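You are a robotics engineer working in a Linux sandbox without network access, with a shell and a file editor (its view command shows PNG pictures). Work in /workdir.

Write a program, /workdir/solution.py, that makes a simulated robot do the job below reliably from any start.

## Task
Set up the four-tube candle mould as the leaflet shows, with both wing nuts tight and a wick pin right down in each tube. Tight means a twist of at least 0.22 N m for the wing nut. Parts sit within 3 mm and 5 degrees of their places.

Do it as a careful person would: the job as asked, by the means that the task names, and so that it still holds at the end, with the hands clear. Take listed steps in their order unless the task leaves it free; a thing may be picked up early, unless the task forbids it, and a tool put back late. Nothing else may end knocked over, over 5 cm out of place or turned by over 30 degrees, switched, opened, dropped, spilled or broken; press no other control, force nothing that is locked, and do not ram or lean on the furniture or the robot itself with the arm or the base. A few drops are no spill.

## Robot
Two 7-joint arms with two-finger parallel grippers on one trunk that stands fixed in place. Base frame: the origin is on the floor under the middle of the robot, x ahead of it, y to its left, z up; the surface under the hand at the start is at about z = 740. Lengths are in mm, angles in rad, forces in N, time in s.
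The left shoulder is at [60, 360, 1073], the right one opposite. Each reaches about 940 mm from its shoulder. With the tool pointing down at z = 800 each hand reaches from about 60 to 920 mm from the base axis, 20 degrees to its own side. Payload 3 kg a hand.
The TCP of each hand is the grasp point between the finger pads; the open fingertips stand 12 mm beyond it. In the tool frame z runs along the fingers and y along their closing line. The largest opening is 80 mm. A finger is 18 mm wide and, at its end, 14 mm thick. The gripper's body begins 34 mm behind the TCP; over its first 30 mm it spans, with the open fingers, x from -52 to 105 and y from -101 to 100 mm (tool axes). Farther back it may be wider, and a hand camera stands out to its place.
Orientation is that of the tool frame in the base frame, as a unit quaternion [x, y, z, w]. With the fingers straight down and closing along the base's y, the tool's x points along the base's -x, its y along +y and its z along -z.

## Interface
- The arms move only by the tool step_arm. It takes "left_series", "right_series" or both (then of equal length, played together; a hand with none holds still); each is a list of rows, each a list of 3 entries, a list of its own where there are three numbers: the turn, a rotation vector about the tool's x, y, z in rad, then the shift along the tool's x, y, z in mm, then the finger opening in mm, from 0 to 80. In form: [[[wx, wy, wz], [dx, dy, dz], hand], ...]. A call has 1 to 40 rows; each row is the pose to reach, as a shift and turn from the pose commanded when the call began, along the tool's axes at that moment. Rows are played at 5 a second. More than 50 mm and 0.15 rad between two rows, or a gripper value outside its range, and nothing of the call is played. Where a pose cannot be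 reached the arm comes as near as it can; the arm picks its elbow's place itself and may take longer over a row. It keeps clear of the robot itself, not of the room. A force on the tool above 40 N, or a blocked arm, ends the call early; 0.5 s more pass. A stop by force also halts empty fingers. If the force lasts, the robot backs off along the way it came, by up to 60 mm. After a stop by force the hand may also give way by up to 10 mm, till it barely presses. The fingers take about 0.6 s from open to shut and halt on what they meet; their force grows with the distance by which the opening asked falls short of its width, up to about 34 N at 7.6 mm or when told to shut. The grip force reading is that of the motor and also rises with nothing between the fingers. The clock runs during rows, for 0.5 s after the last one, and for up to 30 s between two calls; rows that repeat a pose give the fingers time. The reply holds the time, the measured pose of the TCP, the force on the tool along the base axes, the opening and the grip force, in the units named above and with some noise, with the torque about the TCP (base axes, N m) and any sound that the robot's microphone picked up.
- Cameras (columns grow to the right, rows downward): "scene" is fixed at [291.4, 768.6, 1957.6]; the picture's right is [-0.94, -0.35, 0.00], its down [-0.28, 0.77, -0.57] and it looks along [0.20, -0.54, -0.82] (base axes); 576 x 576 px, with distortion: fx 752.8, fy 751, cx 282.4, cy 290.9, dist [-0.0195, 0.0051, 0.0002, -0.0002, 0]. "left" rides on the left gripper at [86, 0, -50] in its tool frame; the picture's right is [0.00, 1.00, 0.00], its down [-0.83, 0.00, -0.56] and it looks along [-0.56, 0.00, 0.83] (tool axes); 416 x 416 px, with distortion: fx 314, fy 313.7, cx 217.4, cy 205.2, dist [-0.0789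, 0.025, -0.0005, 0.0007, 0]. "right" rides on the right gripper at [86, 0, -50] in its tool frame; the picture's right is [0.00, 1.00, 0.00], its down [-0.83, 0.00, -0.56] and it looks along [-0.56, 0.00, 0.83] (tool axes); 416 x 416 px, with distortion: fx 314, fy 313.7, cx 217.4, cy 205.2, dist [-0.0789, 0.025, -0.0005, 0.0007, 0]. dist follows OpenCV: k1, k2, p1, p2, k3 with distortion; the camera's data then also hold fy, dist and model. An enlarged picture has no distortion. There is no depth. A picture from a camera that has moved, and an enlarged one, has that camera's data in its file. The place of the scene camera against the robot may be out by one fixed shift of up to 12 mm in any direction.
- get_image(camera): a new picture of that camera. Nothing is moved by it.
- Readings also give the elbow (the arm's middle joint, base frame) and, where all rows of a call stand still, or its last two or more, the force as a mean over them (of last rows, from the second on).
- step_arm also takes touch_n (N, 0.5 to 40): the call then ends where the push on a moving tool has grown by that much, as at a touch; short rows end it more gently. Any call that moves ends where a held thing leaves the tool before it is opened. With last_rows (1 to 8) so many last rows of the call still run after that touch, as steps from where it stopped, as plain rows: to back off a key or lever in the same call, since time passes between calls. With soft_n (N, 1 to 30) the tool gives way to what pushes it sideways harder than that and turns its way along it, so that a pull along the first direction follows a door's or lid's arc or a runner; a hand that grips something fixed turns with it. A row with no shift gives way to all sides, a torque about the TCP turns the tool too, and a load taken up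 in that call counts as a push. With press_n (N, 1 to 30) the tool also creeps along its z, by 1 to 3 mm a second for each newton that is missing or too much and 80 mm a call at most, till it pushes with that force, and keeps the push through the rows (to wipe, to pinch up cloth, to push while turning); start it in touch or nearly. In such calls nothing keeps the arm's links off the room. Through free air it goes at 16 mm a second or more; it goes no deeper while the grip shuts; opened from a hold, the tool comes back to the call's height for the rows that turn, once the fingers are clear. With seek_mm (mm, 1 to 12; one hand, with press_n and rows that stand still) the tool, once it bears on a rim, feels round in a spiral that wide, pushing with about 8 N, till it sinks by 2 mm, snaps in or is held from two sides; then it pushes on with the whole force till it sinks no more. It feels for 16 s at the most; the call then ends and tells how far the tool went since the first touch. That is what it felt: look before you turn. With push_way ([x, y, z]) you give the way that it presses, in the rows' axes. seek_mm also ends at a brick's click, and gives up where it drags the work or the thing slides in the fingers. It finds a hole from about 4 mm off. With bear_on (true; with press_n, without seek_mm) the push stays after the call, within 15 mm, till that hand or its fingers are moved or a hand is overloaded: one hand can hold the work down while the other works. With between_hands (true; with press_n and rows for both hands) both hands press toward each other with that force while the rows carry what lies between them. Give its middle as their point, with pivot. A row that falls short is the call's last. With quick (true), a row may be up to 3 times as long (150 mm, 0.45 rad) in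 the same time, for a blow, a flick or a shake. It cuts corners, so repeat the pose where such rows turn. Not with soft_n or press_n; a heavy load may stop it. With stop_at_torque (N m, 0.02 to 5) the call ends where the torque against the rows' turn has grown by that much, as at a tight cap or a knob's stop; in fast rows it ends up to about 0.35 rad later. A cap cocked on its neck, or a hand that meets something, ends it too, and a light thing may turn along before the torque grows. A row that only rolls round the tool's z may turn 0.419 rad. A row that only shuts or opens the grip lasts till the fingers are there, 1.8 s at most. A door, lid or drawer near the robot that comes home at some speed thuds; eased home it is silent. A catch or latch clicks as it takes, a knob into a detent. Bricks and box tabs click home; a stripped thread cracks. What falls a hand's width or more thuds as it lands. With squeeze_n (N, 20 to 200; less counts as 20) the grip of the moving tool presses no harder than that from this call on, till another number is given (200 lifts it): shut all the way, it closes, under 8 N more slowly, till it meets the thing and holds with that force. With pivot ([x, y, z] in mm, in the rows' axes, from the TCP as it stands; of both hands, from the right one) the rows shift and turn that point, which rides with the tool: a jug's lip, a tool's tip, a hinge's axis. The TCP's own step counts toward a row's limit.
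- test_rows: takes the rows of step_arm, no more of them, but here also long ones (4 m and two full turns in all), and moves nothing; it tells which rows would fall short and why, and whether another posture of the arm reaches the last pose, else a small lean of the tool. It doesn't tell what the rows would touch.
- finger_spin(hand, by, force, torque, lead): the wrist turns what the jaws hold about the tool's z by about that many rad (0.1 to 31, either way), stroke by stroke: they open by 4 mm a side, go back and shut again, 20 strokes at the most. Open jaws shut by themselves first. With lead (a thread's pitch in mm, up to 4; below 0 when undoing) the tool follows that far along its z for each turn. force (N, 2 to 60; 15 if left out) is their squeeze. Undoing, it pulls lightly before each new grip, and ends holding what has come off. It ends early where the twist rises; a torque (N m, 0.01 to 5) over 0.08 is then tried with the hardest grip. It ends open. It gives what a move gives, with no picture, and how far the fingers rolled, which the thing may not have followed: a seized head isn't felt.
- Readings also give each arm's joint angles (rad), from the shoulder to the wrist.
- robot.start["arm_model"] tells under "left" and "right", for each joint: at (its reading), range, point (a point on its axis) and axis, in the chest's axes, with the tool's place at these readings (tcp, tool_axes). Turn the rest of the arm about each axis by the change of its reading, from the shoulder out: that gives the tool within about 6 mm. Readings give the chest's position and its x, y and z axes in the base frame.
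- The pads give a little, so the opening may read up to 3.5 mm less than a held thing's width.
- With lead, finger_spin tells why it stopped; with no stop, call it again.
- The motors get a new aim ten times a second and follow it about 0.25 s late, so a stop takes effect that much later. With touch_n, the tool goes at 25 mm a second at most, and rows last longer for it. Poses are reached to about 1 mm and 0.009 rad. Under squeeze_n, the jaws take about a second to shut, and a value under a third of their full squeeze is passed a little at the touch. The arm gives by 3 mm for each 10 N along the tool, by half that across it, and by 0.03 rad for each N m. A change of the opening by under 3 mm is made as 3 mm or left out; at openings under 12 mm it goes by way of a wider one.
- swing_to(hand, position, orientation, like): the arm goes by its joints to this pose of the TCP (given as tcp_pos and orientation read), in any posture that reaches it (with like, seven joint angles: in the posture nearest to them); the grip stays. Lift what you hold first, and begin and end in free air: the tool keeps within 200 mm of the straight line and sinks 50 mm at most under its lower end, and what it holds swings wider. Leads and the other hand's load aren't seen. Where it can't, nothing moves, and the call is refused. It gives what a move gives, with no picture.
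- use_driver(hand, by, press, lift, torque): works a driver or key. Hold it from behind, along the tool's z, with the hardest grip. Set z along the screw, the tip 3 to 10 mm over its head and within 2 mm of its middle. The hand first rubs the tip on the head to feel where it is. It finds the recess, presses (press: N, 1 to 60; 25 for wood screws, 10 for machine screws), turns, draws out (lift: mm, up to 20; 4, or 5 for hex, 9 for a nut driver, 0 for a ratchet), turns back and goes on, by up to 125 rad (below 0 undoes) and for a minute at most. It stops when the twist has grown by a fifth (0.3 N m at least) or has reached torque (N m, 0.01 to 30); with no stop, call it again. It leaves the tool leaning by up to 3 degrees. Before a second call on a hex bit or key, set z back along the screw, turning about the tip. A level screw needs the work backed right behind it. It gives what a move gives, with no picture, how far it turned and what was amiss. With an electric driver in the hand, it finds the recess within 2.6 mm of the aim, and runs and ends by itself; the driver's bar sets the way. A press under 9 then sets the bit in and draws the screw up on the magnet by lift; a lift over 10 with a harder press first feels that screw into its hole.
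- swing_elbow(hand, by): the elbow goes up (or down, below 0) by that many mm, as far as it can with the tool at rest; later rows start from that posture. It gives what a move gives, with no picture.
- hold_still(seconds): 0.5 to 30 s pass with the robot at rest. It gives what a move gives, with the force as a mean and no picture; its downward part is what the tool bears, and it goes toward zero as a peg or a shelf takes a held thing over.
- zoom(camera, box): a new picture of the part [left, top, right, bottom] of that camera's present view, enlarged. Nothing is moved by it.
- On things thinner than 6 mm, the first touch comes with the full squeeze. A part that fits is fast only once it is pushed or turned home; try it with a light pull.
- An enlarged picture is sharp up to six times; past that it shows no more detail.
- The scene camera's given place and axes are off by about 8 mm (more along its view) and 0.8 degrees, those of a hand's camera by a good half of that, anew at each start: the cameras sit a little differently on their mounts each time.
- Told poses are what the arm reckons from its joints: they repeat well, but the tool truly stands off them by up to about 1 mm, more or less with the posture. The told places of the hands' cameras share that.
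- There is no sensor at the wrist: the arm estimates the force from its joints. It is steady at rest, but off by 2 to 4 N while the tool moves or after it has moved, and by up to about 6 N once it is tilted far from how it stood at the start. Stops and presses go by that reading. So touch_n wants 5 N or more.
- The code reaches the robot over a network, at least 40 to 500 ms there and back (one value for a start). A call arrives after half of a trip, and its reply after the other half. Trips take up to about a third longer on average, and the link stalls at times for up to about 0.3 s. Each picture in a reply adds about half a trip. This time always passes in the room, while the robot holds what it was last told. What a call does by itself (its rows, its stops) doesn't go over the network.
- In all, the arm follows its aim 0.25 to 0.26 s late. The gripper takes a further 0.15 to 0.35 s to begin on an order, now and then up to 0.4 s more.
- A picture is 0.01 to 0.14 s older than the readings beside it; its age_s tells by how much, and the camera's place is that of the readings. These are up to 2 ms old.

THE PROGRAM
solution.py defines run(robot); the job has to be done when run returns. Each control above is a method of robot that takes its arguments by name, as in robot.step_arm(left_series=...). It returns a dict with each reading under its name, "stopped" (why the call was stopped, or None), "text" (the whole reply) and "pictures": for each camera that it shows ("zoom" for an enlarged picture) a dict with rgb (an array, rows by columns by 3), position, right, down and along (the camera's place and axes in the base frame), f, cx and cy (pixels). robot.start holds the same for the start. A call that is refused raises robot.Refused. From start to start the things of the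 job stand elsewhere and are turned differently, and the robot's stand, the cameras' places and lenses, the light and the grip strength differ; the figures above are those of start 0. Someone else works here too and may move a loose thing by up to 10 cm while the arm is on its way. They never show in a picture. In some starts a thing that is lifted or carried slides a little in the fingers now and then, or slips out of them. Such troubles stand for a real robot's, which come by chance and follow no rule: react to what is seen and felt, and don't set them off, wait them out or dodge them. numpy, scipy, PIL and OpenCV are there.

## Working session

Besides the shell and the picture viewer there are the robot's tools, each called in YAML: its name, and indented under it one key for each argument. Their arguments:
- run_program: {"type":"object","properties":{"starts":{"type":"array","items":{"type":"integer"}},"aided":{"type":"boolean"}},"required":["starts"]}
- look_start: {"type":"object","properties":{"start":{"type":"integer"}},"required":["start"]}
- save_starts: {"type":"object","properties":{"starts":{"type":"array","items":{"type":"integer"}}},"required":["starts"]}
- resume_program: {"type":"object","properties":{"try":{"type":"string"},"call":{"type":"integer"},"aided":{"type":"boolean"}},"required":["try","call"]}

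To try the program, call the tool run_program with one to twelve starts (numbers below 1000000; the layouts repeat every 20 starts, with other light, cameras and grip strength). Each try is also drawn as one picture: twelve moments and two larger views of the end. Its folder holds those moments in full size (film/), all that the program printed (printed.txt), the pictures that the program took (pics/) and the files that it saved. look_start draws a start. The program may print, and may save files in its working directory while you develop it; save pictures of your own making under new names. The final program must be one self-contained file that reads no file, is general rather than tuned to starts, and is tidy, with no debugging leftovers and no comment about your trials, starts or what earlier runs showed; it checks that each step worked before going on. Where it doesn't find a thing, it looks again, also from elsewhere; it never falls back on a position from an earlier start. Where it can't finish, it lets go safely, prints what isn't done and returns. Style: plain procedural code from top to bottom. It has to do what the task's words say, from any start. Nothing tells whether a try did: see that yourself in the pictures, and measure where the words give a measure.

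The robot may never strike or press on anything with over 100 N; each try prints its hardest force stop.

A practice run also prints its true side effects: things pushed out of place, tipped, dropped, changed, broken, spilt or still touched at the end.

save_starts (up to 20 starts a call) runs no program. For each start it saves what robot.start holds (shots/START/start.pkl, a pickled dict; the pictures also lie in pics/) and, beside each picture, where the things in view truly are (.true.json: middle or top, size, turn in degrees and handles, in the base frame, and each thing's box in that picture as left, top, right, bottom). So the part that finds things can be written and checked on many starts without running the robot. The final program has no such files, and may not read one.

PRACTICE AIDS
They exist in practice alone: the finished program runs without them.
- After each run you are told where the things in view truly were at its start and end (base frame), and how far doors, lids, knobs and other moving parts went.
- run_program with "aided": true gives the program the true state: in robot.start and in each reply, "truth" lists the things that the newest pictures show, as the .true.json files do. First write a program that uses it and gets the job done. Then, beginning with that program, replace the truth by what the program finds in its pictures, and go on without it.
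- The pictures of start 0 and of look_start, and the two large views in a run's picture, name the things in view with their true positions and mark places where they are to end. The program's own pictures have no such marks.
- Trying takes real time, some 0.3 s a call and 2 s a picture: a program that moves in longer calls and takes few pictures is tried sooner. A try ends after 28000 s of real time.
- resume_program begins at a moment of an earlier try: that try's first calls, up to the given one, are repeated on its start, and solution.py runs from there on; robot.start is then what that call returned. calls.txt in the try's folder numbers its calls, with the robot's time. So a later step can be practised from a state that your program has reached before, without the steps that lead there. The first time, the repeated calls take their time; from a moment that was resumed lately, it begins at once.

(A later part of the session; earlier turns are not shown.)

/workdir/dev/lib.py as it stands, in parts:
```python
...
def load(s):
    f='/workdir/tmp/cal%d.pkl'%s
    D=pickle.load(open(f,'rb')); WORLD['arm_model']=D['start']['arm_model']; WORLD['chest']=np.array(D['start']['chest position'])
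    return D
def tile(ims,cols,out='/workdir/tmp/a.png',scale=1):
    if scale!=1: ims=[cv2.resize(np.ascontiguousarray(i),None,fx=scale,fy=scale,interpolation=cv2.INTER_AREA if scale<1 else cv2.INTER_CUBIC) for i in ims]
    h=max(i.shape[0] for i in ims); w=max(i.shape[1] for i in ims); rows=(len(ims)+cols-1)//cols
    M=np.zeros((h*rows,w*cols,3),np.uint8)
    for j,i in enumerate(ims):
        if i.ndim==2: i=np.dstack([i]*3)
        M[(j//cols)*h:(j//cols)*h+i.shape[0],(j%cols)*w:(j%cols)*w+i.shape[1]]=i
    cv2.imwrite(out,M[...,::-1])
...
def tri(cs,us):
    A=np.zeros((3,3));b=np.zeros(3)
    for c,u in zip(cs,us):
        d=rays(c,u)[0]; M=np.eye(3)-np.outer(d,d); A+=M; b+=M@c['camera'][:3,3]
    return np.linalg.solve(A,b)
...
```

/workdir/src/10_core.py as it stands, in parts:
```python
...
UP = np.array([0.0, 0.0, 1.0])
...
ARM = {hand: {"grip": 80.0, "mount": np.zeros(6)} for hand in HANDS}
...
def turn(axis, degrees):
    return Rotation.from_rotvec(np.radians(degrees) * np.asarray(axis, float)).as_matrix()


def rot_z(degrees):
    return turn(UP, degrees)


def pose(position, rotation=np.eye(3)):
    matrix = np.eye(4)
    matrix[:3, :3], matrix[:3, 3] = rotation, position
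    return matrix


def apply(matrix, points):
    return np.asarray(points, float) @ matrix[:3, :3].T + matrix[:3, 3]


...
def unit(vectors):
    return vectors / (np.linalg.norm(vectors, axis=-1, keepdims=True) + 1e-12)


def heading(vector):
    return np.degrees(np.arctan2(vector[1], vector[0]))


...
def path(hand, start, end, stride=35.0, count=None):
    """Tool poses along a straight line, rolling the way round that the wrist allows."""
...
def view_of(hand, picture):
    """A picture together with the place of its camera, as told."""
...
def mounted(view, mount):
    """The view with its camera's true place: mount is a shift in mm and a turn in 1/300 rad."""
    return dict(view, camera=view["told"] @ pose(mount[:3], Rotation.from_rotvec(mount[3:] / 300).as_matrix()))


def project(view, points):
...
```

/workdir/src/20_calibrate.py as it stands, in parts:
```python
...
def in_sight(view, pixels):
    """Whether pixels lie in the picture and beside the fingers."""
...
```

```bash
cd /workdir && cat > src/30_parts.py <<'EOF'


# ---------------------------------------------------------------- the shapes of the things

def lathe(profile, colour, x=0.0):
    """A turned piece: a polygon of (radius, height) round an upright axis. Colour None cuts it out."""
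    return {"outline": np.array(profile, float), "colour": colour, "place": pose([x, 0, 0]), "span": None}


def rod(radius, low, high, colour, x=0.0):
    return lathe([(0, low), (radius, low), (radius, high), (0, high)], colour, x)


def plate(xs, ys, span, colour, corner=0.0):
    """A level rectangle with rounded corners, between two heights."""
    outline = []
    for k, (i, j) in enumerate(((1, 1), (0, 1), (0, 0), (1, 0))):
        angles = np.radians(90 * k + np.linspace(0, 90, 4 if corner else 1))
        centre = np.array([xs[i] + corner * (1 - 2 * i), ys[j] + corner * (1 - 2 * j)])
        outline += list(centre + corner * np.c_[np.cos(angles), np.sin(angles)])
    return {"outline": np.array(outline), "colour": colour, "place": np.eye(4), "span": span}


def fin(outline, thickness, colour):
    """An upright polygon of (x, height)."""
    return {"outline": np.array(outline, float), "colour": colour, "place": pose([0, 0, 0], turn([1, 0, 0], 90)),
            "span": (-thickness / 2, thickness / 2)}


def within(outline, u, v):
    odd = np.zeros(np.shape(u), bool)
    for (u0, v0), (u1, v1) in zip(outline, np.roll(outline, -1, 0)):
        if v0 != v1:
            odd ^= ((v0 > v) != (v1 > v)) & (u < u0 + (v - v0) * (u1 - u0) / (v1 - v0))
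    return odd


def solid_at(pieces, points):
    solid = np.zeros(points.shape[:-1], bool)
    for piece in pieces:
        x, y, z = np.moveaxis(apply(np.linalg.inv(piece["place"]), points), -1, 0)
        if piece["span"] is None:
            inside = within(piece["outline"], np.hypot(x, y), z)
        else:
            inside = within(piece["outline"], x, y) & (z > piece["span"][0]) & (z < piece["span"][1])
        solid = solid | inside if piece["colour"] else solid & ~inside
    return solid


def along_outline(outline, spacing):
    """Points along a polygon, and its direction at each."""
    points, ways = [], []
    for start, end in zip(outline, np.roll(outline, -1, 0)):
        count = int(np.ceil(np.linalg.norm(end - start) / spacing))
        points += [start + (end - start) * (k + 0.5) / count for k in range(count)]
        ways += [unit(end - start)] * count
    return np.array(points), np.array(ways)


def ring(radius, height, spacing):
    count = max(int(2 * np.pi * radius / spacing), 10)
    angles = 2 * np.pi * np.arange(count) / count
    return (np.c_[radius * np.cos(angles), radius * np.sin(angles), np.full(count, height)],
            np.c_[-np.sin(angles), np.cos(angles), np.zeros(count)])


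def piece_edges(piece, spacing, eye=None):
    """Points on a piece's edges with their directions; with an eye, also on its round sides' outlines."""
    outline, place = piece["outline"], piece["place"]
    if piece["span"] is None:
        curves = [ring(radius, height, spacing) for radius, height in outline if radius > 0]
        for (radius, low), (other, high) in zip(outline, np.roll(outline, -1, 0)):
            if eye is not None and piece["colour"] and radius == other > 0 and high > low:
                gaze = eye[:2] - place[:2, 3]
                heights = np.arange(low + spacing / 2, high, spacing)
                for side in (-1, 1):
                    angle = np.radians(heading(gaze)) + side * np.arccos(min(radius / (np.hypot(*gaze) + 1e-6), 1))
                    line = heights[:, None] * UP + radius * np.array([np.cos(angle), np.sin(angle), 0])
                    curves.append((line, 0 * line + UP))
    else:
        points, ways = along_outline(outline, spacing)
        curves = [(np.c_[points, np.full(len(points), level)], np.c_[ways, np.zeros(len(ways))])
                  for level in piece["span"]]
    points, ways = (np.concatenate(column) for column in zip(*curves))
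    return apply(place, points), ways @ place[:3, :3].T


def piece_skin(piece, spacing):
    """Points spread over a piece's surface."""
    rim, _ = along_outline(piece["outline"], spacing)
    if piece["span"] is None:
        points = [ring(radius, height, spacing)[0] for radius, height in rim if radius > 0]
    else:
        low, high = piece["span"]
        grid = np.stack(np.meshgrid(*(np.arange(a + spacing / 2, b, spacing) for a, b in zip(rim.min(0), rim.max(0)))), -1)
        face = grid[within(piece["outline"], grid[..., 0], grid[..., 1])]
        points = [np.c_[face, np.full(len(face), level)] for level in (low, high)]
        points += [np.c_[rim, np.full(len(rim), level)] for level in np.linspace(low, high, int((high - low) / spacing) + 2)]
    return apply(piece["place"], np.concatenate(points))


def shape(pieces, spacing):
    """A thing's pieces, with points on its surface and the colour at each."""
    cuts = [dict(piece, colour="any") for piece in pieces if not piece["colour"]]
    skins = [(piece_skin(piece, 1.5 * spacing), piece["colour"]) for piece in pieces if piece["colour"]]
    skin = np.concatenate([points for points, _ in skins])
    colours = np.concatenate([[colour] * len(points) for points, colour in skins])
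    kept = ~solid_at(cuts, skin - 0.01 * UP) & ~solid_at(cuts, skin + 0.01 * UP)
    return {"pieces": pieces, "spacing": spacing, "skin": skin[kept], "colours": colours[kept]}


SLOTS = (-78.0, -26.0, 26.0, 78.0)
STUDS = (-125.0, 125.0)
WING = np.array([(7, 2), (16, 5), (21, 13), (21, 20), (17.5, 23), (12, 21), (7, 12)])

SHAPES = {
    "frame": shape(
        [plate((-140, 140), (-42.5, 42.5), (0, 14), "green", 6)]
        + [lathe([(0, 4), (20.4, 4), (20.4, 12.6), (21.8, 14), (0, 14)], None, x) for x in SLOTS]
        + [lathe([(0, 14), (7, 14), (7, 127.5), (4, 127.5), (4, 161.6), (3, 162.6), (0, 162.6)], "any", x) for x in STUDS],
        3.0),
    "former": shape(
        [lathe([(1.9, 0), (20, 0), (20, 18), (14.65, 18), (14.65, 27), (12.85, 30), (11.8, 30), (1.9, 18)], "red")], 1.8),
    "tube": shape([lathe([(14.95, 0), (17, 0), (17, 110), (14.95, 110)], "any")], 2.0),
    "trough": shape(
        [plate((-138, 138), (-22, 22), (0, 9.3), "grey", 5), plate((-106.5, 106.5), (-28, 28), (0, 25), "grey"),
         plate((-103.5, 103.5), (-25, 25), (9.3, 25), None)]
        + [lathe([(0, 0), (14.4, 0), (14.4, 8.3), (15.4, 9.3), (0, 9.3)], None, x) for x in SLOTS]
        + [lathe([(0, 0), (4.65, 0), (4.65, 8.3), (5.7, 9.3), (0, 9.3)], None, x) for x in STUDS], 3.0),
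    "spacer": shape([lathe([(5.6, 0), (9, 0), (9, 17), (5.6, 17), (4.5, 15.9), (4.5, 1.1)], "white")], 1.2),
    "nut": shape([lathe([(4.2, 0), (8.1, 0), (8.1, 12), (4.2, 12)], "brass"),
                  fin(WING, 4.5, "brass"), fin(WING * [-1, 1], 4.5, "brass")], 1.2),
    "pin": shape([lathe([(0, 3), (6.75, 3), (6.75, 29), (5, 31), (0, 31)], "dark"), rod(1.5, -122, -4, "any"),
                  plate((-19, 19), (-3, 3), (0, 3), "brass"),
                  fin([(-11, -4), (11, -4), (13.5, 0), (-13.5, 0)], 6, "brass")], 1.5),
    "block": shape([plate((-112.5, 112.5), (-23, 23), (0, 44), "wood", 4)], 4.0),
}
EOF
cat > src/40_sight.py <<'EOF'


# ---------------------------------------------------------------- seeing things

def unhidden(kind, points, eye):
    """Which of a thing's points an eye sees, all given in the thing's own frame."""
    steps = np.r_[0.7:30:1.0, 30:120:2.5]
    samples = points[:, None] + unit(eye - points)[:, None] * steps[:, None]
    return ~solid_at(SHAPES[kind]["pieces"], samples).any(1)


def edges_seen(kind, place, eye):
    """Points on the edges of a thing that an eye sees, and the edges' directions, in the base frame."""
    eye = apply(np.linalg.inv(place), eye)
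    curves = [piece_edges(piece, SHAPES[kind]["spacing"], eye) for piece in SHAPES[kind]["pieces"]]
    points, ways = (np.concatenate(column) for column in zip(*curves))
    seen = unhidden(kind, points, eye)
    return apply(place, points[seen]), ways[seen] @ place[:3, :3].T


def edge_map(image, blur, power):
    """Edge strength at each pixel as a vector at twice the gradient's angle; power 1 levels all strong edges."""
    smooth = cv2.GaussianBlur(image.astype(np.float32), (0, 0), blur)
    gx, gy = cv2.Scharr(smooth, cv2.CV_32F, 1, 0), cv2.Scharr(smooth, cv2.CV_32F, 0, 1)
    xx, yy, xy = (gx * gx).sum(-1), (gy * gy).sum(-1), (gx * gy).sum(-1)
    grain = 4 * np.percentile((xx + yy)[xx + yy > 0], 35)
    return np.stack([xx - yy, 2 * xy], -1) / grain / ((xx + yy) / grain + 1)[..., None] ** power


def edge_codes(ways):
    """What edge_map gives on an edge that runs along each of these flat directions."""
    x, y = np.moveaxis(unit(ways), -1, 0)
    return np.stack([y * y - x * x, -2 * x * y], -1)


def look_up(image, pixels):
    pixels = np.atleast_3d(pixels).astype(np.float32) if pixels.ndim == 3 else pixels[None].astype(np.float32)
    return cv2.remap(image, pixels[..., 0], pixels[..., 1], cv2.INTER_LINEAR)


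def outline_in(view, kind, place):
    """A thing's visible edge points, their pixels and edge codes in a view."""
    points, ways = edges_seen(kind, place, view["camera"][:3, 3])
    pixels = project(view, points)
    codes = edge_codes(project(view, points + 0.1 * ways) - pixels)
    seen = in_sight(view, pixels)
    return points[seen], pixels[seen], codes[seen]


def nudged(place, step, pivot):
    """A place moved by a shift in mm and a turn in degrees, both in the frame of the pivot."""
    return pivot @ pose(step[:3], turn(step[3:], 1.0)) @ np.linalg.inv(pivot) @ place


def fit(kind, place, views, slack, pivot=None):
    """The place near the given one at which a thing's edges lie on the pictures' edges.

    slack is how far it is likely to be off: along and round the axes of the pivot, by default level ones at its middle.
    """
    random = np.random.default_rng(0)
    pivot = pose(apply(place, SHAPES[kind]["skin"].mean(0))) if pivot is None else pivot
    slack = np.array(slack, float)
    mean, spread = np.zeros(6), np.diag(slack)
    for stage in range(3):
        base, terms = mean, []
        for view in views:
            points, pixels, codes = outline_in(view, kind, nudged(place, base, pivot))
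            if len(points) > 8:
                slopes = np.stack([project(view, apply(nudged(np.eye(4), 0.1 * step, pivot), points)) - pixels
                                   for step in np.eye(6)]) / 0.1
                reach = np.sqrt((np.einsum("kj,jpc->kpc", spread, slopes) ** 2).sum(0).mean())
                blur = np.clip(reach / 3, 0.9, 5.0) if stage < 2 else 0.9
                terms.append((edge_map(view["rgb"], blur, 0.85), pixels, codes, slopes))
        for _ in range(7 if terms else 0):
            trials = mean + random.normal(size=(300, 6)) @ spread
            scores = sum(np.einsum("tpc,pc->t", look_up(edges, pixels + np.tensordot(trials - base, slopes, 1)), codes)
                         for edges, pixels, codes, slopes in terms)
            scores = scores / max(scores.max(), 1e-6) - 0.002 * ((trials / (slack + 1e-9)) ** 2).sum(1)
            best = trials[np.argsort(-scores)[:30]]
            mean, spread = best.mean(0), (best - mean * 0.3 - best.mean(0) * 0.7) / np.sqrt(30)
            spread = np.linalg.qr(spread, mode="r")
        spread = np.linalg.qr(np.r_[spread, np.diag(slack) * (0.25, 0.06, 0)[stage]], mode="r")
    return nudged(place, mean, pivot)


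def support(kind, place, views):
    """How well the pictures bear out a thing's edges at a place, from 0 to 1."""
    values = []
    for view in views:
        _, pixels, codes = outline_in(view, kind, place)
        if len(pixels):
            values.append((look_up(edge_map(view["rgb"], 0.9, 1.0), pixels)[0] * codes).sum(-1))
    return np.concatenate(values).mean() if values else 0.0
EOF
cat >> dev/lib.py <<'EOF'
def draw(v,items,scale=1,col=(255,255,0)):
    im=cv2.resize(v['rgb'],None,fx=scale,fy=scale,interpolation=cv2.INTER_CUBIC)
    for kind,place in items:
        _,u,_=outline_in(v,kind,place)
        for p in np.rint((u+.5)*scale-.5).astype(int): im[max(p[1],0):p[1]+1,max(p[0],0):p[0]+1]=col
    return im
NAMES={'mould frame':'frame','tip former':'former','mould tube':'tube','pouring trough':'trough','spacer':'spacer','wing nut':'nut','wick pin':'pin'}
EOF
python3 - <<'EOF'
import sys; sys.path.insert(0,'dev')
from lib import *
for k,v in SHAPES.items(): print(k,len(v['skin']))
for s in (1,4,7,6):
    D=load(s); C=D['close']
    for j,v in enumerate(C):
        t=v['thing']; kind=NAMES[t['name']]; P=pose([t['centre'][0]+3,t['centre'][1]-3,t['foot_top_z'][0]]); t0=time.time()
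        Q=fit(kind,P,[v],[4,4,.3,0,0,0]); print(s,kind,Q[:3,3]-[*t['centre'][:2],t['foot_top_z'][0]],'%.2f %.2f %.2fs'%(support(kind,Q,[v]),support(kind,P,[v]),time.time()-t0))
# right-hand close-ups from the earlier geometry run
L=pickle.load(open('runs/005_start4/geo4.pkl','rb')); print(sorted(set((c['tag'],c['hand'],'dist' in c) for c in L)))
EOF
```

```text
frame 3676
former 974
tube 2508
trough 2463
spacer 579
nut 954
pin 1242
block 1492
1 former [ 0.74 -0.24 -0.13] 0.85 0.17 0.12s
1 former [ 0.49 -0.38 -0.17] 0.84 0.18 0.15s
1 tube [ 0.44  0.45 -0.26] 0.97 0.14 0.13s
1 tube [ 0.41  0.27 -0.02] 0.87 0.08 0.13s
4 former [ 0.06 -0.29 -0.1 ] 0.90 0.22 0.14s
4 former [-0.05 -0.55 -0.16] 0.86 0.19 0.13s
4 tube [-0.55 -0.28 -0.14] 0.98 0.09 0.13s
4 tube [-0.57 -0.09 -0.13] 0.89 0.03 0.12s
7 former [ 0.15 -0.09  0.09] 0.92 0.25 0.12s
7 former [ 0.24 -0.08  0.02] 0.91 0.24 0.13s
7 tube [ 2.27  0.06 -0.01] 0.64 0.25 0.12s
7 tube [0.23 0.03 0.35] 0.94 0.16 0.12s
6 former [ 0.58 -0.32 -0.06] 0.93 0.28 0.11s
6 former [ 0.63 -0.25  0.03] 0.91 0.25 0.11s
6 tube [0.62 0.26 0.19] 0.99 0.10 0.10s
6 tube [0.42 0.44 0.19] 0.91 0.21 0.10s
[('frame', 'right', False), ('frame', 'right', True), ('hand', 'left', False), ('hand', 'left', True), ('nut', 'right', False), ('pin', 'right', False), ('recess', 'right', False), ('spacer', 'right', False), ('stud', 'right', False), ('tray', 'right', True), ('trough', 'right', False), ('trough end', 'right', False)]
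```

```bash
cd /workdir && cat >> dev/lib.py <<'EOF'
def oldviews(tag):
    L=pickle.load(open('/workdir/runs/005_start4/geo4.pkl','rb')); ARM['right'].update(pose=pose([0,0,5000]),opening=80)
    return [mounted(view_of('right',c),np.r_[-4.819,-1.052,10.381,3.082,1.263,0.514]) for c in L if c['tag']==tag and c['hand']=='right' and 'dist' not in c]
EOF
grep -A17 "start 4 " layouts.txt | grep -v "former\|tube"; python3 - <<'EOF'
import sys; sys.path.insert(0,'dev')
from lib import *
ims=[]
def go(tag,kind,P,sl,show=(0,1)):
    V=oldviews(tag); Q=fit(kind,P,V,sl); Q=fit(kind,Q,V,np.array(sl)/2)
    print(tag,len(V),Q[:3,3],Rotation.from_matrix(Q[:3,:3]).as_euler('ZYX',degrees=True),'%.2f'%support(kind,Q,V))
    for k in show: ims.append(draw(V[k],[(kind,Q)]))
    return Q
D=load(4); T=lambda n:[t for t in D['truth'] if t['name']==n]
def mid(tag,z):
    V=oldviews(tag); return tri(V,[[[208,208]]]*len(V))
for tag in ('nut','pin','spacer','stud','recess','trough end'): print(tag,mid(tag,0))
F=go('frame','frame',pose([480,19,740],rot_z(-40)),[2,2,1,0,0,1])
go('recess','frame',F,[1,1,1,0,0,.3]); go('stud','frame',F,[1,1,1,0,0,.3])
R=go('trough','trough',pose([453,-207,744]),[2,2,1,0,0,1]); go('trough end','trough',R,[1,1,1,0,0,.3])
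m=mid('nut',0); go('nut','nut',pose([m[0],m[1],744]),[3,3,1,0,0,5])
m=mid('pin',0); go('pin','pin',pose([m[0],m[1],872],rot_z(90)),[3,3,2,1,1,5],(0,1))
m=mid('spacer',0); go('spacer','spacer',pose([m[0],m[1],744]),[3,3,1,0,0,0])
tile(ims,4)
EOF
```

```text
=== start 4 [546.2, 280.5, 1084.3] [613.3, -246.3, 1128.9] [0.2, 0.0, 1073.1] cam [  52.9   22.  1767.3] 474
   mould frame [480, 19, 821] [280.0, 85.0, 163.0] yaw -40.0 tilt 0 [740.0, 903.0] 
   pouring trough [453, -207, 756] [276.0, 56.0, 25.0] yaw 0.0 tilt 0 [744.0, 769.0] 
   spacer [503, -283, 752] [18.0, 18.0, 17.0] yaw -90.0 tilt 0 [744.0, 761.0] 
   spacer [555, -271, 752] [18.0, 18.0, 17.0] yaw 38.0 tilt 0 [744.0, 761.0] 
   wick pin [396, -353, 826] [38.0, 13.0, 153.0] yaw -90.0 tilt 1 [749.0, 903.0] 
   wick pin [448, -354, 826] [38.0, 13.0, 153.0] yaw -90.0 tilt 1 [749.0, 903.0] 
   wick pin [498, -352, 826] [38.0, 13.0, 153.0] yaw -90.0 tilt 1 [749.0, 903.0] 
   wick pin [552, -354, 826] [38.0, 13.0, 153.0] yaw -90.0 tilt 1 [749.0, 903.0] 
=== start 5 [536.9, 201.7, 1074.7] [573.4, -200.0, 1041.9] [0.2, -0.1, 1073.0] cam [-861.5 1397.2 1964.3] 763
nut [ 363.43 -284.96  738.39]
pin [ 497.54 -353.66  870.52]
spacer [ 502.78 -284.62  738.84]
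stud [570.84 -59.77 874.98]
recess [517.77 -14.75 737.7 ]
trough end [ 563.78 -207.54  741.43]
frame 6 [479.73  18.91 739.96] [-39.91   0.     0.  ] 0.79
recess 6 [479.83  18.8  739.92] [-39.88   0.     0.  ] 0.79
stud 6 [480.05  19.19 740.49] [-40.04   0.     0.  ] 0.68
trough 11 [ 452.9  -207.25  744.14] [0.21 0.   0.  ] 0.77
trough end 5 [ 453.24 -207.03  743.94] [0.09 0.   0.  ] 0.66
nut 5 [ 353.16 -283.59  744.07] [0.63 0.   0.  ] 0.68
pin 5 [ 498.33 -350.81  871.98] [89.9   1.07 -0.6 ] 0.58
spacer 5 [ 503.23 -282.97  744.3 ] [0. 0. 0.] 0.91
```

View /workdir/tmp/a.png

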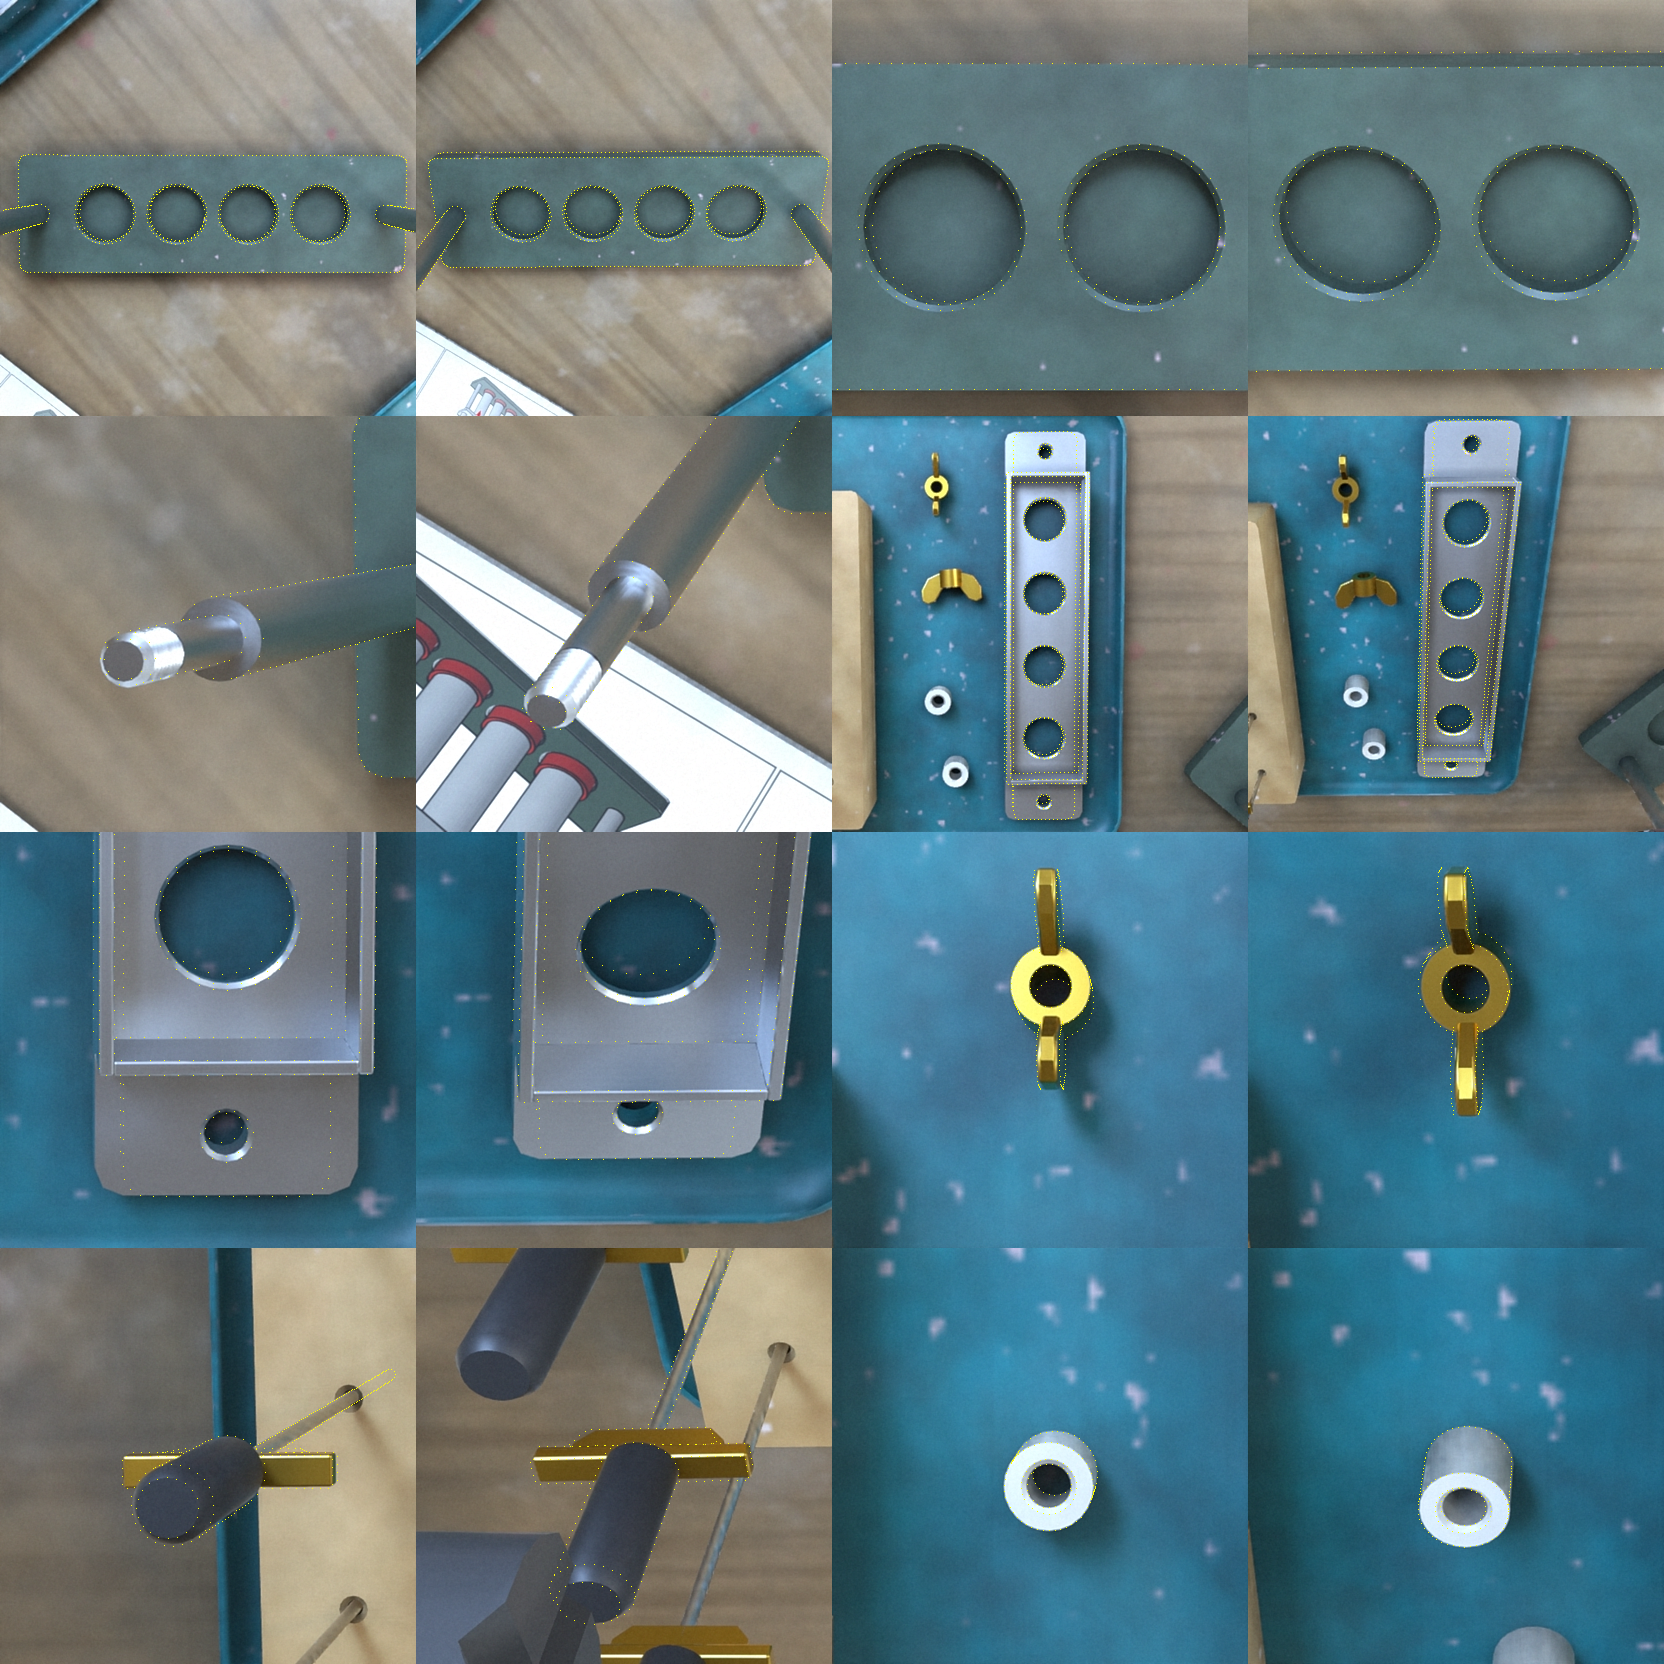

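```bash
cd /workdir && cat > dev/shapefit.py <<'EOF'
import sys; sys.path.insert(0,'dev')
from lib import *
def tune(kind,build,par,P,V,sl,sp,rounds=3,rng=2.0):
    E=[edge_map(v['rgb'],0.9,0.85) for v in V]
    def sc(par):
        SHAPES[kind]=dict(SHAPES[kind],pieces=build(**par),spacing=sp); t=0
        for v,e in zip(V,E):
            _,u,c=outline_in(v,kind,P)
            t+=((look_up(e,u)[0]*c).sum(-1)-0.4).sum()
        return t
    for r in range(rounds):
        sc(par); P=fit(kind,P,V,sl)
        for k in par:
            ds=np.linspace(-1,1,11)*(rng if r==0 else 0.6 if r==1 else 0.3)
            s=[sc(dict(par,**{k:par[k]+d})) for d in ds]; par[k]=round(par[k]+ds[np.argmax(s)],2)
    sc(par); print(kind,{k:float(v) for k,v in par.items()},P[:3,3],'%.2f'%support(kind,P,V)); 
    tile([draw(v,[(kind,P)]) for v in V[:4]],4,'tmp/%s.png'%kind)
w=sys.argv[1]
if w=='nut':
    def b(t,R,H,r,a1,a2,b1,b2,c1,c2,d2,e1,e2,f1,f2,g1):
        W=np.array([(a1,a2),(b1,b2),(c1,c2),(c1,d2),(e1,e2),(f1,f2),(g1,H)])
        return [lathe([(r,0),(R,0),(R,H),(r,H)],'brass'),fin(W,t,'brass'),fin(W*[-1,1],t,'brass')]
    tune('nut',b,dict(t=4.,R=8.1,H=12.,r=4.2,a1=7.,a2=2.,b1=16.,b2=5.,c1=21.,c2=13.,d2=20.,e1=17.5,e2=23.,f1=12.,f2=21.,g1=6.5),pose([353.16,-283.59,744.07]),oldviews('nut'),[.5,.5,.1,0,0,1],.6)
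if w=='pin':
    def b(R,H,r,c,L,W,T,k1,k2,k3,kw,rr):
        return [lathe([(0,T),(R,T),(R,H-c),(r,H),(0,H)],'dark'),rod(rr,-80,-k3,'any'),plate((-L,L),(-W,W),(0,T),'brass'),fin([(-k1,-k3),(k1,-k3),(k2,0),(-k2,0)],kw,'brass')]
    tune('pin',b,dict(H=32.,R=6.5,r=5.,c=2.,L=19.,W=3.,T=3.,k1=11.,k2=13.5,k3=4.,kw=6.,rr=1.5),pose([498.33,-350.81,871.98],Rotation.from_euler('ZYX',[89.9,1.07,-.6],degrees=True).as_matrix()),[v for k,v in enumerate(oldviews('pin')) if k!=1],[.5,.5,.5,.5,.5,1],.6)
if w=='trough':
    def b(L,W,T,A,H,wl,r,rc,zc,z0,s,sc,cr):
        return ([plate((-L,L),(-W,W),(0,T),'grey',cr),plate((-A,A),(-W,W),(0,H),'grey'),plate((-A+wl,A-wl),(-W+wl,W-wl),(T,H),None)]
        +[lathe([(0,0),(17.4,0),(17.4,z0),(r,z0),(r,zc),(rc,T),(0,T)],None,x) for x in SLOTS]+[lathe([(0,0),(s,0),(s,zc),(sc,T),(0,T)],None,x) for x in STUDS])
    tune('trough',b,dict(z0=4.,L=138.,W=28.,T=9.3,A=106.5,H=25.,wl=3.,r=14.4,rc=15.4,zc=8.3,s=4.65,sc=5.7,cr=6.),pose([453.24,-207.03,743.94]),oldviews('trough end')[:4],[.3,.3,.1,0,0,.1],2.,rounds=2)
if w=='frame':
    def b(L,W,T,z0,r,zc,rc,cr,R,S,sr,top,tr,tc):
        return ([plate((-L,L),(-W,W),(0,T),'green',cr)]+[lathe([(0,z0),(r,z0),(r,zc),(rc,T),(0,T)],None,x) for x in SLOTS]
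        +[lathe([(0,T),(R,T),(R,S),(sr,S),(sr,top-tc),(tr,top),(0,top)],'any',x) for x in STUDS])
    tune('frame',b,dict(z0=7.,L=140.,W=42.5,T=14.,r=20.4,zc=12.6,rc=21.8,cr=6.,R=7.,S=127.5,sr=4.,top=162.6,tr=3.,tc=1.),pose([479.83,18.8,739.92],rot_z(-39.9)),oldviews('recess')[:4]+oldviews('stud')[:3],[.3,.3,.1,0,0,.1],2.,rounds=2)
EOF
export OMP_NUM_THREADS=1 OPENBLAS_NUM_THREADS=1; (python3 dev/shapefit.py nut; python3 dev/shapefit.py trough) & (python3 dev/shapefit.py pin; python3 dev/shapefit.py frame); wait
python3 -c "
import cv2,numpy as np
cv2.imwrite('tmp/a.png',np.vstack([cv2.imread('tmp/%s.png'%k) for k in ('nut','pin','trough','frame')]))"
```

```text
nut {'t': 3.72, 'R': 8.04, 'H': 11.82, 'r': 4.32, 'a1': 8.42, 'a2': 2.24, 'b1': 15.9, 'b2': 5.0, 'c1': 20.54, 'c2': 12.72, 'd2': 20.54, 'e1': 16.98, 'e2': 23.0, 'f1': 12.8, 'f2': 20.6, 'g1': 6.5} [ 353.14 -283.57  744.14] 0.76
frame {'z0': 9.6, 'L': 140.12, 'W': 42.5, 'T': 13.88, 'r': 20.52, 'zc': 11.84, 'rc': 21.92, 'cr': 6.8, 'R': 6.88, 'S': 127.9, 'sr': 4.0, 'top': 162.76, 'tr': 2.88, 'tc': 1.0} [479.91  18.66 739.94] 0.81
trough {'z0': 6.48, 'L': 137.88, 'W': 28.12, 'T': 9.3, 'A': 107.02, 'H': 24.36, 'wl': 3.0, 'r': 14.4, 'rc': 15.4, 'zc': 8.02, 's': 4.89, 'sc': 5.82, 'cr': 6.68} [ 453.1  -206.96  744.07] 0.87Traceback (most recent call last):
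  File "/workdir/dev/shapefit.py", line 27, in <module>
    tune('pin',b,dict(H=32.,R=6.5,r=5.,c=2.,L=19.,W=3.,T=3.,k1=11.,k2=13.5,k3=4.,kw=6.,rr=1.5),pose([498.33,-350.81,871.98],Rotation.from_euler('ZYX',[89.9,1.07,-.6],degrees=True).as_matrix()),[v for k,v in enumerate(oldviews('pin')) if k!=1],[.5,.5,.5,.5,.5,1],.6)
    ~~~~^^^^^^^^^^^^^^^^^^^^^^^^^^^^^^^^^^^^^^^^^^^^^^^^^^^^^^^^^^^^^^^^^^^^^^^^^^^^^^^^^^^^^^^^^^^^^^^^^^^^^^^^^^^^^^^^^^^^^^^^^^^^^^^^^^^^^^^^^^^^^^^^^^^^^^^^^^^^^^^^^^^^^^^^^^^^^^^^^^^^^^^^^^^^^^^^^^^^^^^^^^^^^^^^^^^^^^^^^^^^^^^^^^^^^^^^^^^^^^^^^^^^^^^^^^^^^^^^^
  File "/workdir/dev/shapefit.py", line 15, in tune
    s=[sc(dict(par,**{k:par[k]+d})) for d in ds]; par[k]=round(par[k]+ds[np.argmax(s)],2)
       ~~^^^^^^^^^^^^^^^^^^^^^^^^^^
  File "/workdir/dev/shapefit.py", line 8, in sc
    _,u,c=outline_in(v,kind,P)
          ~~~~~~~~~~^^^^^^^^^^
  File "/workdir/src/40_sight.py", line 43, in outline_in
    points, ways = edges_seen(kind, place, view["camera"][:3, 3])
                   ~~~~~~~~~~^^^^^^^^^^^^^^^^^^^^^^^^^^^^^^^^^^^^
  File "/workdir/src/40_sight.py", line 15, in edges_seen
    curves = [piece_edges(piece, SHAPES[kind]["spacing"], eye) for piece in SHAPES[kind]["pieces"]]
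              ~~~~~~~~~~~^^^^^^^^^^^^^^^^^^^^^^^^^^^^^^^^^^^^^
  File "/workdir/src/30_parts.py", line 84, in piece_edges
    points, ways = (np.concatenate(column) for column in zip(*curves))
    ^^^^^^^^^^^^
ValueError: not enough values to unpack (expected 2, got 0)
[ WARN:0@0.024] global loadsave.cpp:275 findDecoder imread_('tmp/pin.png'): can't open/read file: check file path/integrity
Traceback (most recent call last):
  File "<string>", line 3, in <module>
    cv2.imwrite('tmp/a.png',np.vstack([cv2.imread('tmp/%s.png'%k) for k in ('nut','pin','trough','frame')]))
                            ~~~~~~~~~^^^^^^^^^^^^^^^^^^^^^^^^^^^^^^^^^^^^^^^^^^^^^^^^^^^^^^^^^^^^^^^^^^^^^^
ValueError: all the input arrays must have same number of dimensions, but the array at index 0 has 3 dimension(s) and the array at index 1 has 2 dimension(s)
```

View /workdir/tmp/a.png

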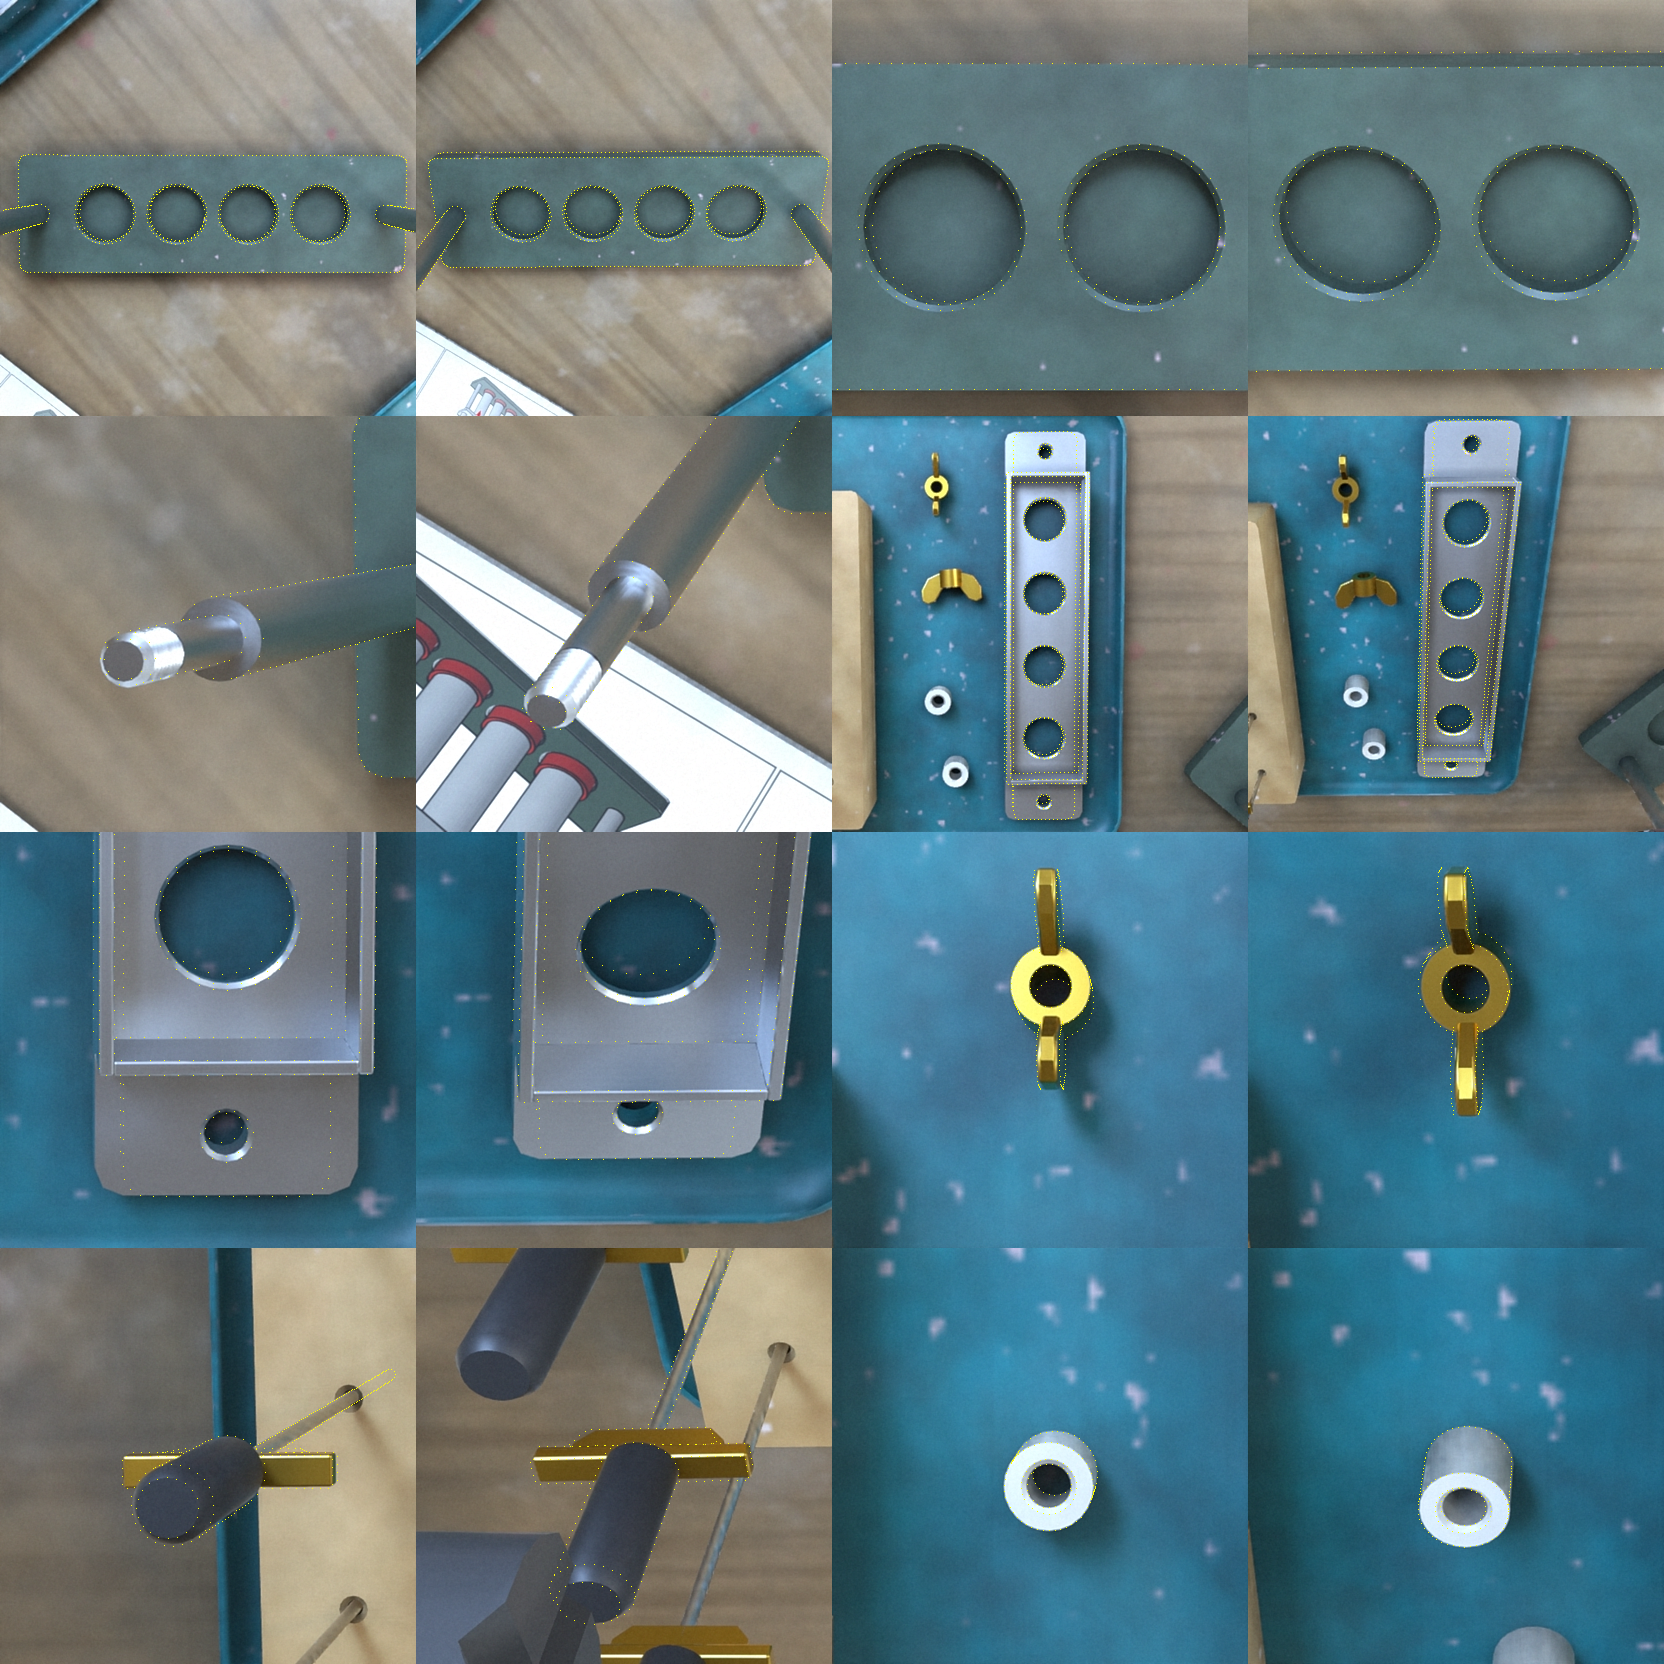

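```bash
cd /workdir && sed -i "s/rod(rr,-80/rod(1.5,-80/; s/,kw=6.,rr=1.5)/,kw=6.)/; s/kw,rr):/kw):/" dev/shapefit.py && python3 dev/shapefit.py pin
```

```text
pin {'H': 31.48, 'R': 6.44, 'r': 4.94, 'c': 2.56, 'L': 18.64, 'W': 2.48, 'T': 3.4, 'k1': 8.46, 'k2': 16.4, 'k3': 2.06, 'kw': 4.9} [ 498.39 -350.92  871.44] 0.76
```

```bash
cd /workdir && python3 - <<'EOF'
s=open('src/30_parts.py').read()
a=s.index('WING =')
s=s[:a]+'''WING = np.array([(7.5, 2), (16, 5), (20.6, 12.7), (20.6, 20.4), (17, 23), (12.6, 20.6), (6.5, 12)])

SHAPES = {
    "frame": shape(
        [plate((-140, 140), (-42.5, 42.5), (0, 14), "green", 7)]
        + [lathe([(0, 8), (20.5, 8), (20.5, 12), (21.9, 14), (0, 14)], None, x) for x in SLOTS]
        + [lathe([(0, 14), (7, 14), (7, 128), (4, 128), (4, 161.8), (2.9, 162.8), (0, 162.8)], "any", x) for x in STUDS],
        3.0),
    "former": shape(
        [lathe([(1.9, 0), (20, 0), (20, 18), (14.65, 18), (14.65, 27), (12.85, 30), (11.8, 30), (1.9, 18)], "red")], 1.8),
    "tube": shape([lathe([(14.95, 0), (17, 0), (17, 110), (14.95, 110)], "any")], 2.0),
    "trough": shape(
        [plate((-138, 138), (-28, 28), (0, 9.2), "grey", 7), plate((-107, 107), (-28, 28), (9.2, 24.6), "grey"),
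         plate((-104, 104), (-25, 25), (9.2, 24.6), None)]
        + [lathe([(0, 0), (17.4, 0), (17.4, 6.5), (14.4, 6.5), (14.4, 8), (15.4, 9.2), (0, 9.2)], None, x) for x in SLOTS]
        + [lathe([(0, 0), (4.8, 0), (4.8, 8), (5.8, 9.2), (0, 9.2)], None, x) for x in STUDS], 3.0),
    "spacer": shape([lathe([(5.6, 0), (9, 0), (9, 17), (5.6, 17), (4.5, 15.9), (4.5, 1.1)], "white")], 1.2),
    "nut": shape([lathe([(4.3, 0), (8, 0), (8, 12), (4.3, 12)], "brass"),
                  fin(WING, 3.8, "brass"), fin(WING * [-1, 1], 3.8, "brass")], 1.2),
    "pin": shape([lathe([(0, 3.4), (6.5, 3.4), (6.5, 29), (5, 31.5), (0, 31.5)], "dark"), rod(1.5, -121.5, -3.5, "any"),
                  plate((-18.8, 18.8), (-2.5, 2.5), (0, 3.4), "brass"),
                  fin([(-11, -3.5), (11, -3.5), (14, 0), (-14, 0)], 5, "brass")], 1.5),
    "block": shape([plate((-112.5, 112.5), (-23, 23), (0, 44), "wood", 4)], 4.0),
}
'''
open('src/30_parts.py','w').write(s)
EOF
python3 - <<'EOF'
import sys; sys.path.insert(0,'dev')
from lib import *
# colour statistics per class: log ratios and brightness against the picture's median
St={}
def add(n,v,P):
    u=project(v,P); u=u[in_sight(v,u)]
    if len(u)==0: return
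    im=cv2.GaussianBlur(v['rgb'].astype(np.float32),(0,0),.7)+4; c=look_up(im,u)[0]; med=np.median(im.mean(-1))
    St.setdefault(n,[]).append(np.c_[np.log(c[:,0]/c[:,1]),np.log(c[:,2]/c[:,1]),np.log(c.mean(1)/med)])
for s in range(20):
    D=load(s)
    for t in D['truth']:
        k=NAMES.get(t['name']); c=np.array(t['centre']); z0,z1=t['foot_top_z']; R=rot_z(t['yaw'])
        if t['tilt']>5: continue
        for v in D['views']:
            if np.linalg.norm(v['camera'][:3,3]-c)>560: continue
            if k=='former': add(k,v,ring(16,z0+20,8)[0]+[*c[:2],0])
            if k=='tube': add(k,v,ring(16,z1,8)[0]+[*c[:2],0])
            if k=='spacer': add(k,v,ring(7,z1,4)[0]+[*c[:2],0])
            if k=='pin': add('handle',v,[[*c[:2],z1-10]]); add('bar',v,np.array([[13,0,0],[-13,0,0]])@R.T+[*c[:2],z1-29]); add('block',v,np.array([[14,10,0],[-14,10,0]])@R.T+[*c[:2],788])
            if k=='nut': add(k,v,ring(6,z0+12,4)[0]+[*c[:2],0])
            if k=='frame': add(k,v,np.array([[x,y,14] for x in (-100,-50,0,50,100) for y in (-30,30)])@R.T+[*c[:2],740]); add('table',v,np.array([[x,y,0] for x in (-50,0,50) for y in (-60,60)])@R.T+[*c[:2],740])
            if k=='trough': add(k,v,np.array([[x,y,9] for x in (-120,-52,0,52,120) for y in (-12,12)])@R.T+[*c[:2],744]); add('tray',v,np.array([[x,-45,0] for x in (-100,-52,0,52,100)])@R.T+[*c[:2],744])
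for n,L in St.items():
    L=np.concatenate(L); print('%-8s'%n,len(L),*[np.percentile(L[:,k],[3,15,50,85,97]) for k in range(3)])
EOF
```

```text
frame    1166 [-0.25 -0.19 -0.15 -0.1  -0.04] [-0.07 -0.04 -0.01  0.02  0.06] [-0.46 -0.36 -0.23 -0.    0.23]
table    772 [0.02 0.08 0.13 0.17 0.2 ] [-0.2  -0.17 -0.12 -0.07 -0.  ] [-0.31 -0.17 -0.02  0.14  0.29]
former   4719 [0.63 0.78 0.94 1.09 1.23] [-0.02  0.03  0.07  0.12  0.15] [-0.61 -0.41 -0.18  0.04  0.15]
tube     4977 [-0.23 -0.16 -0.08  0.05  0.11] [-0.06 -0.    0.07  0.11  0.14] [-0.35 -0.2   0.    0.29  0.51]
handle   283 [-0.11 -0.07 -0.04  0.01  0.07] [0.05 0.09 0.13 0.16 0.18] [-0.79 -0.63 -0.4  -0.14  0.09]
bar      574 [-0.05  0.    0.17  0.26  0.33] [-1.21 -1.02 -0.78 -0.09  0.14] [-0.71 -0.47 -0.07  0.66  0.95]
block    609 [0.06 0.12 0.15 0.19 0.23] [-0.59 -0.27 -0.23 -0.18 -0.09] [-0.33  0.3   0.43  0.52  0.58]
trough   1275 [-0.09 -0.06 -0.02  0.02  0.06] [0.   0.04 0.08 0.13 0.15] [-0.17  0.04  0.44  0.74  0.96]
tray     621 [-0.88 -0.78 -0.65 -0.39 -0.05] [0.06 0.15 0.19 0.22 0.24] [-0.43 -0.28 -0.13  0.02  0.27]
spacer   2244 [-0.08 -0.05 -0.03  0.01  0.04] [-0.01  0.02  0.04  0.06  0.08] [0.4  0.56 0.69 0.78 0.85]
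nut      58 [0.13 0.15 0.18 0.22 0.25] [-0.83 -0.75 -0.58 -0.5  -0.43] [-0.45 -0.34 -0.1   0.11  0.33]
```

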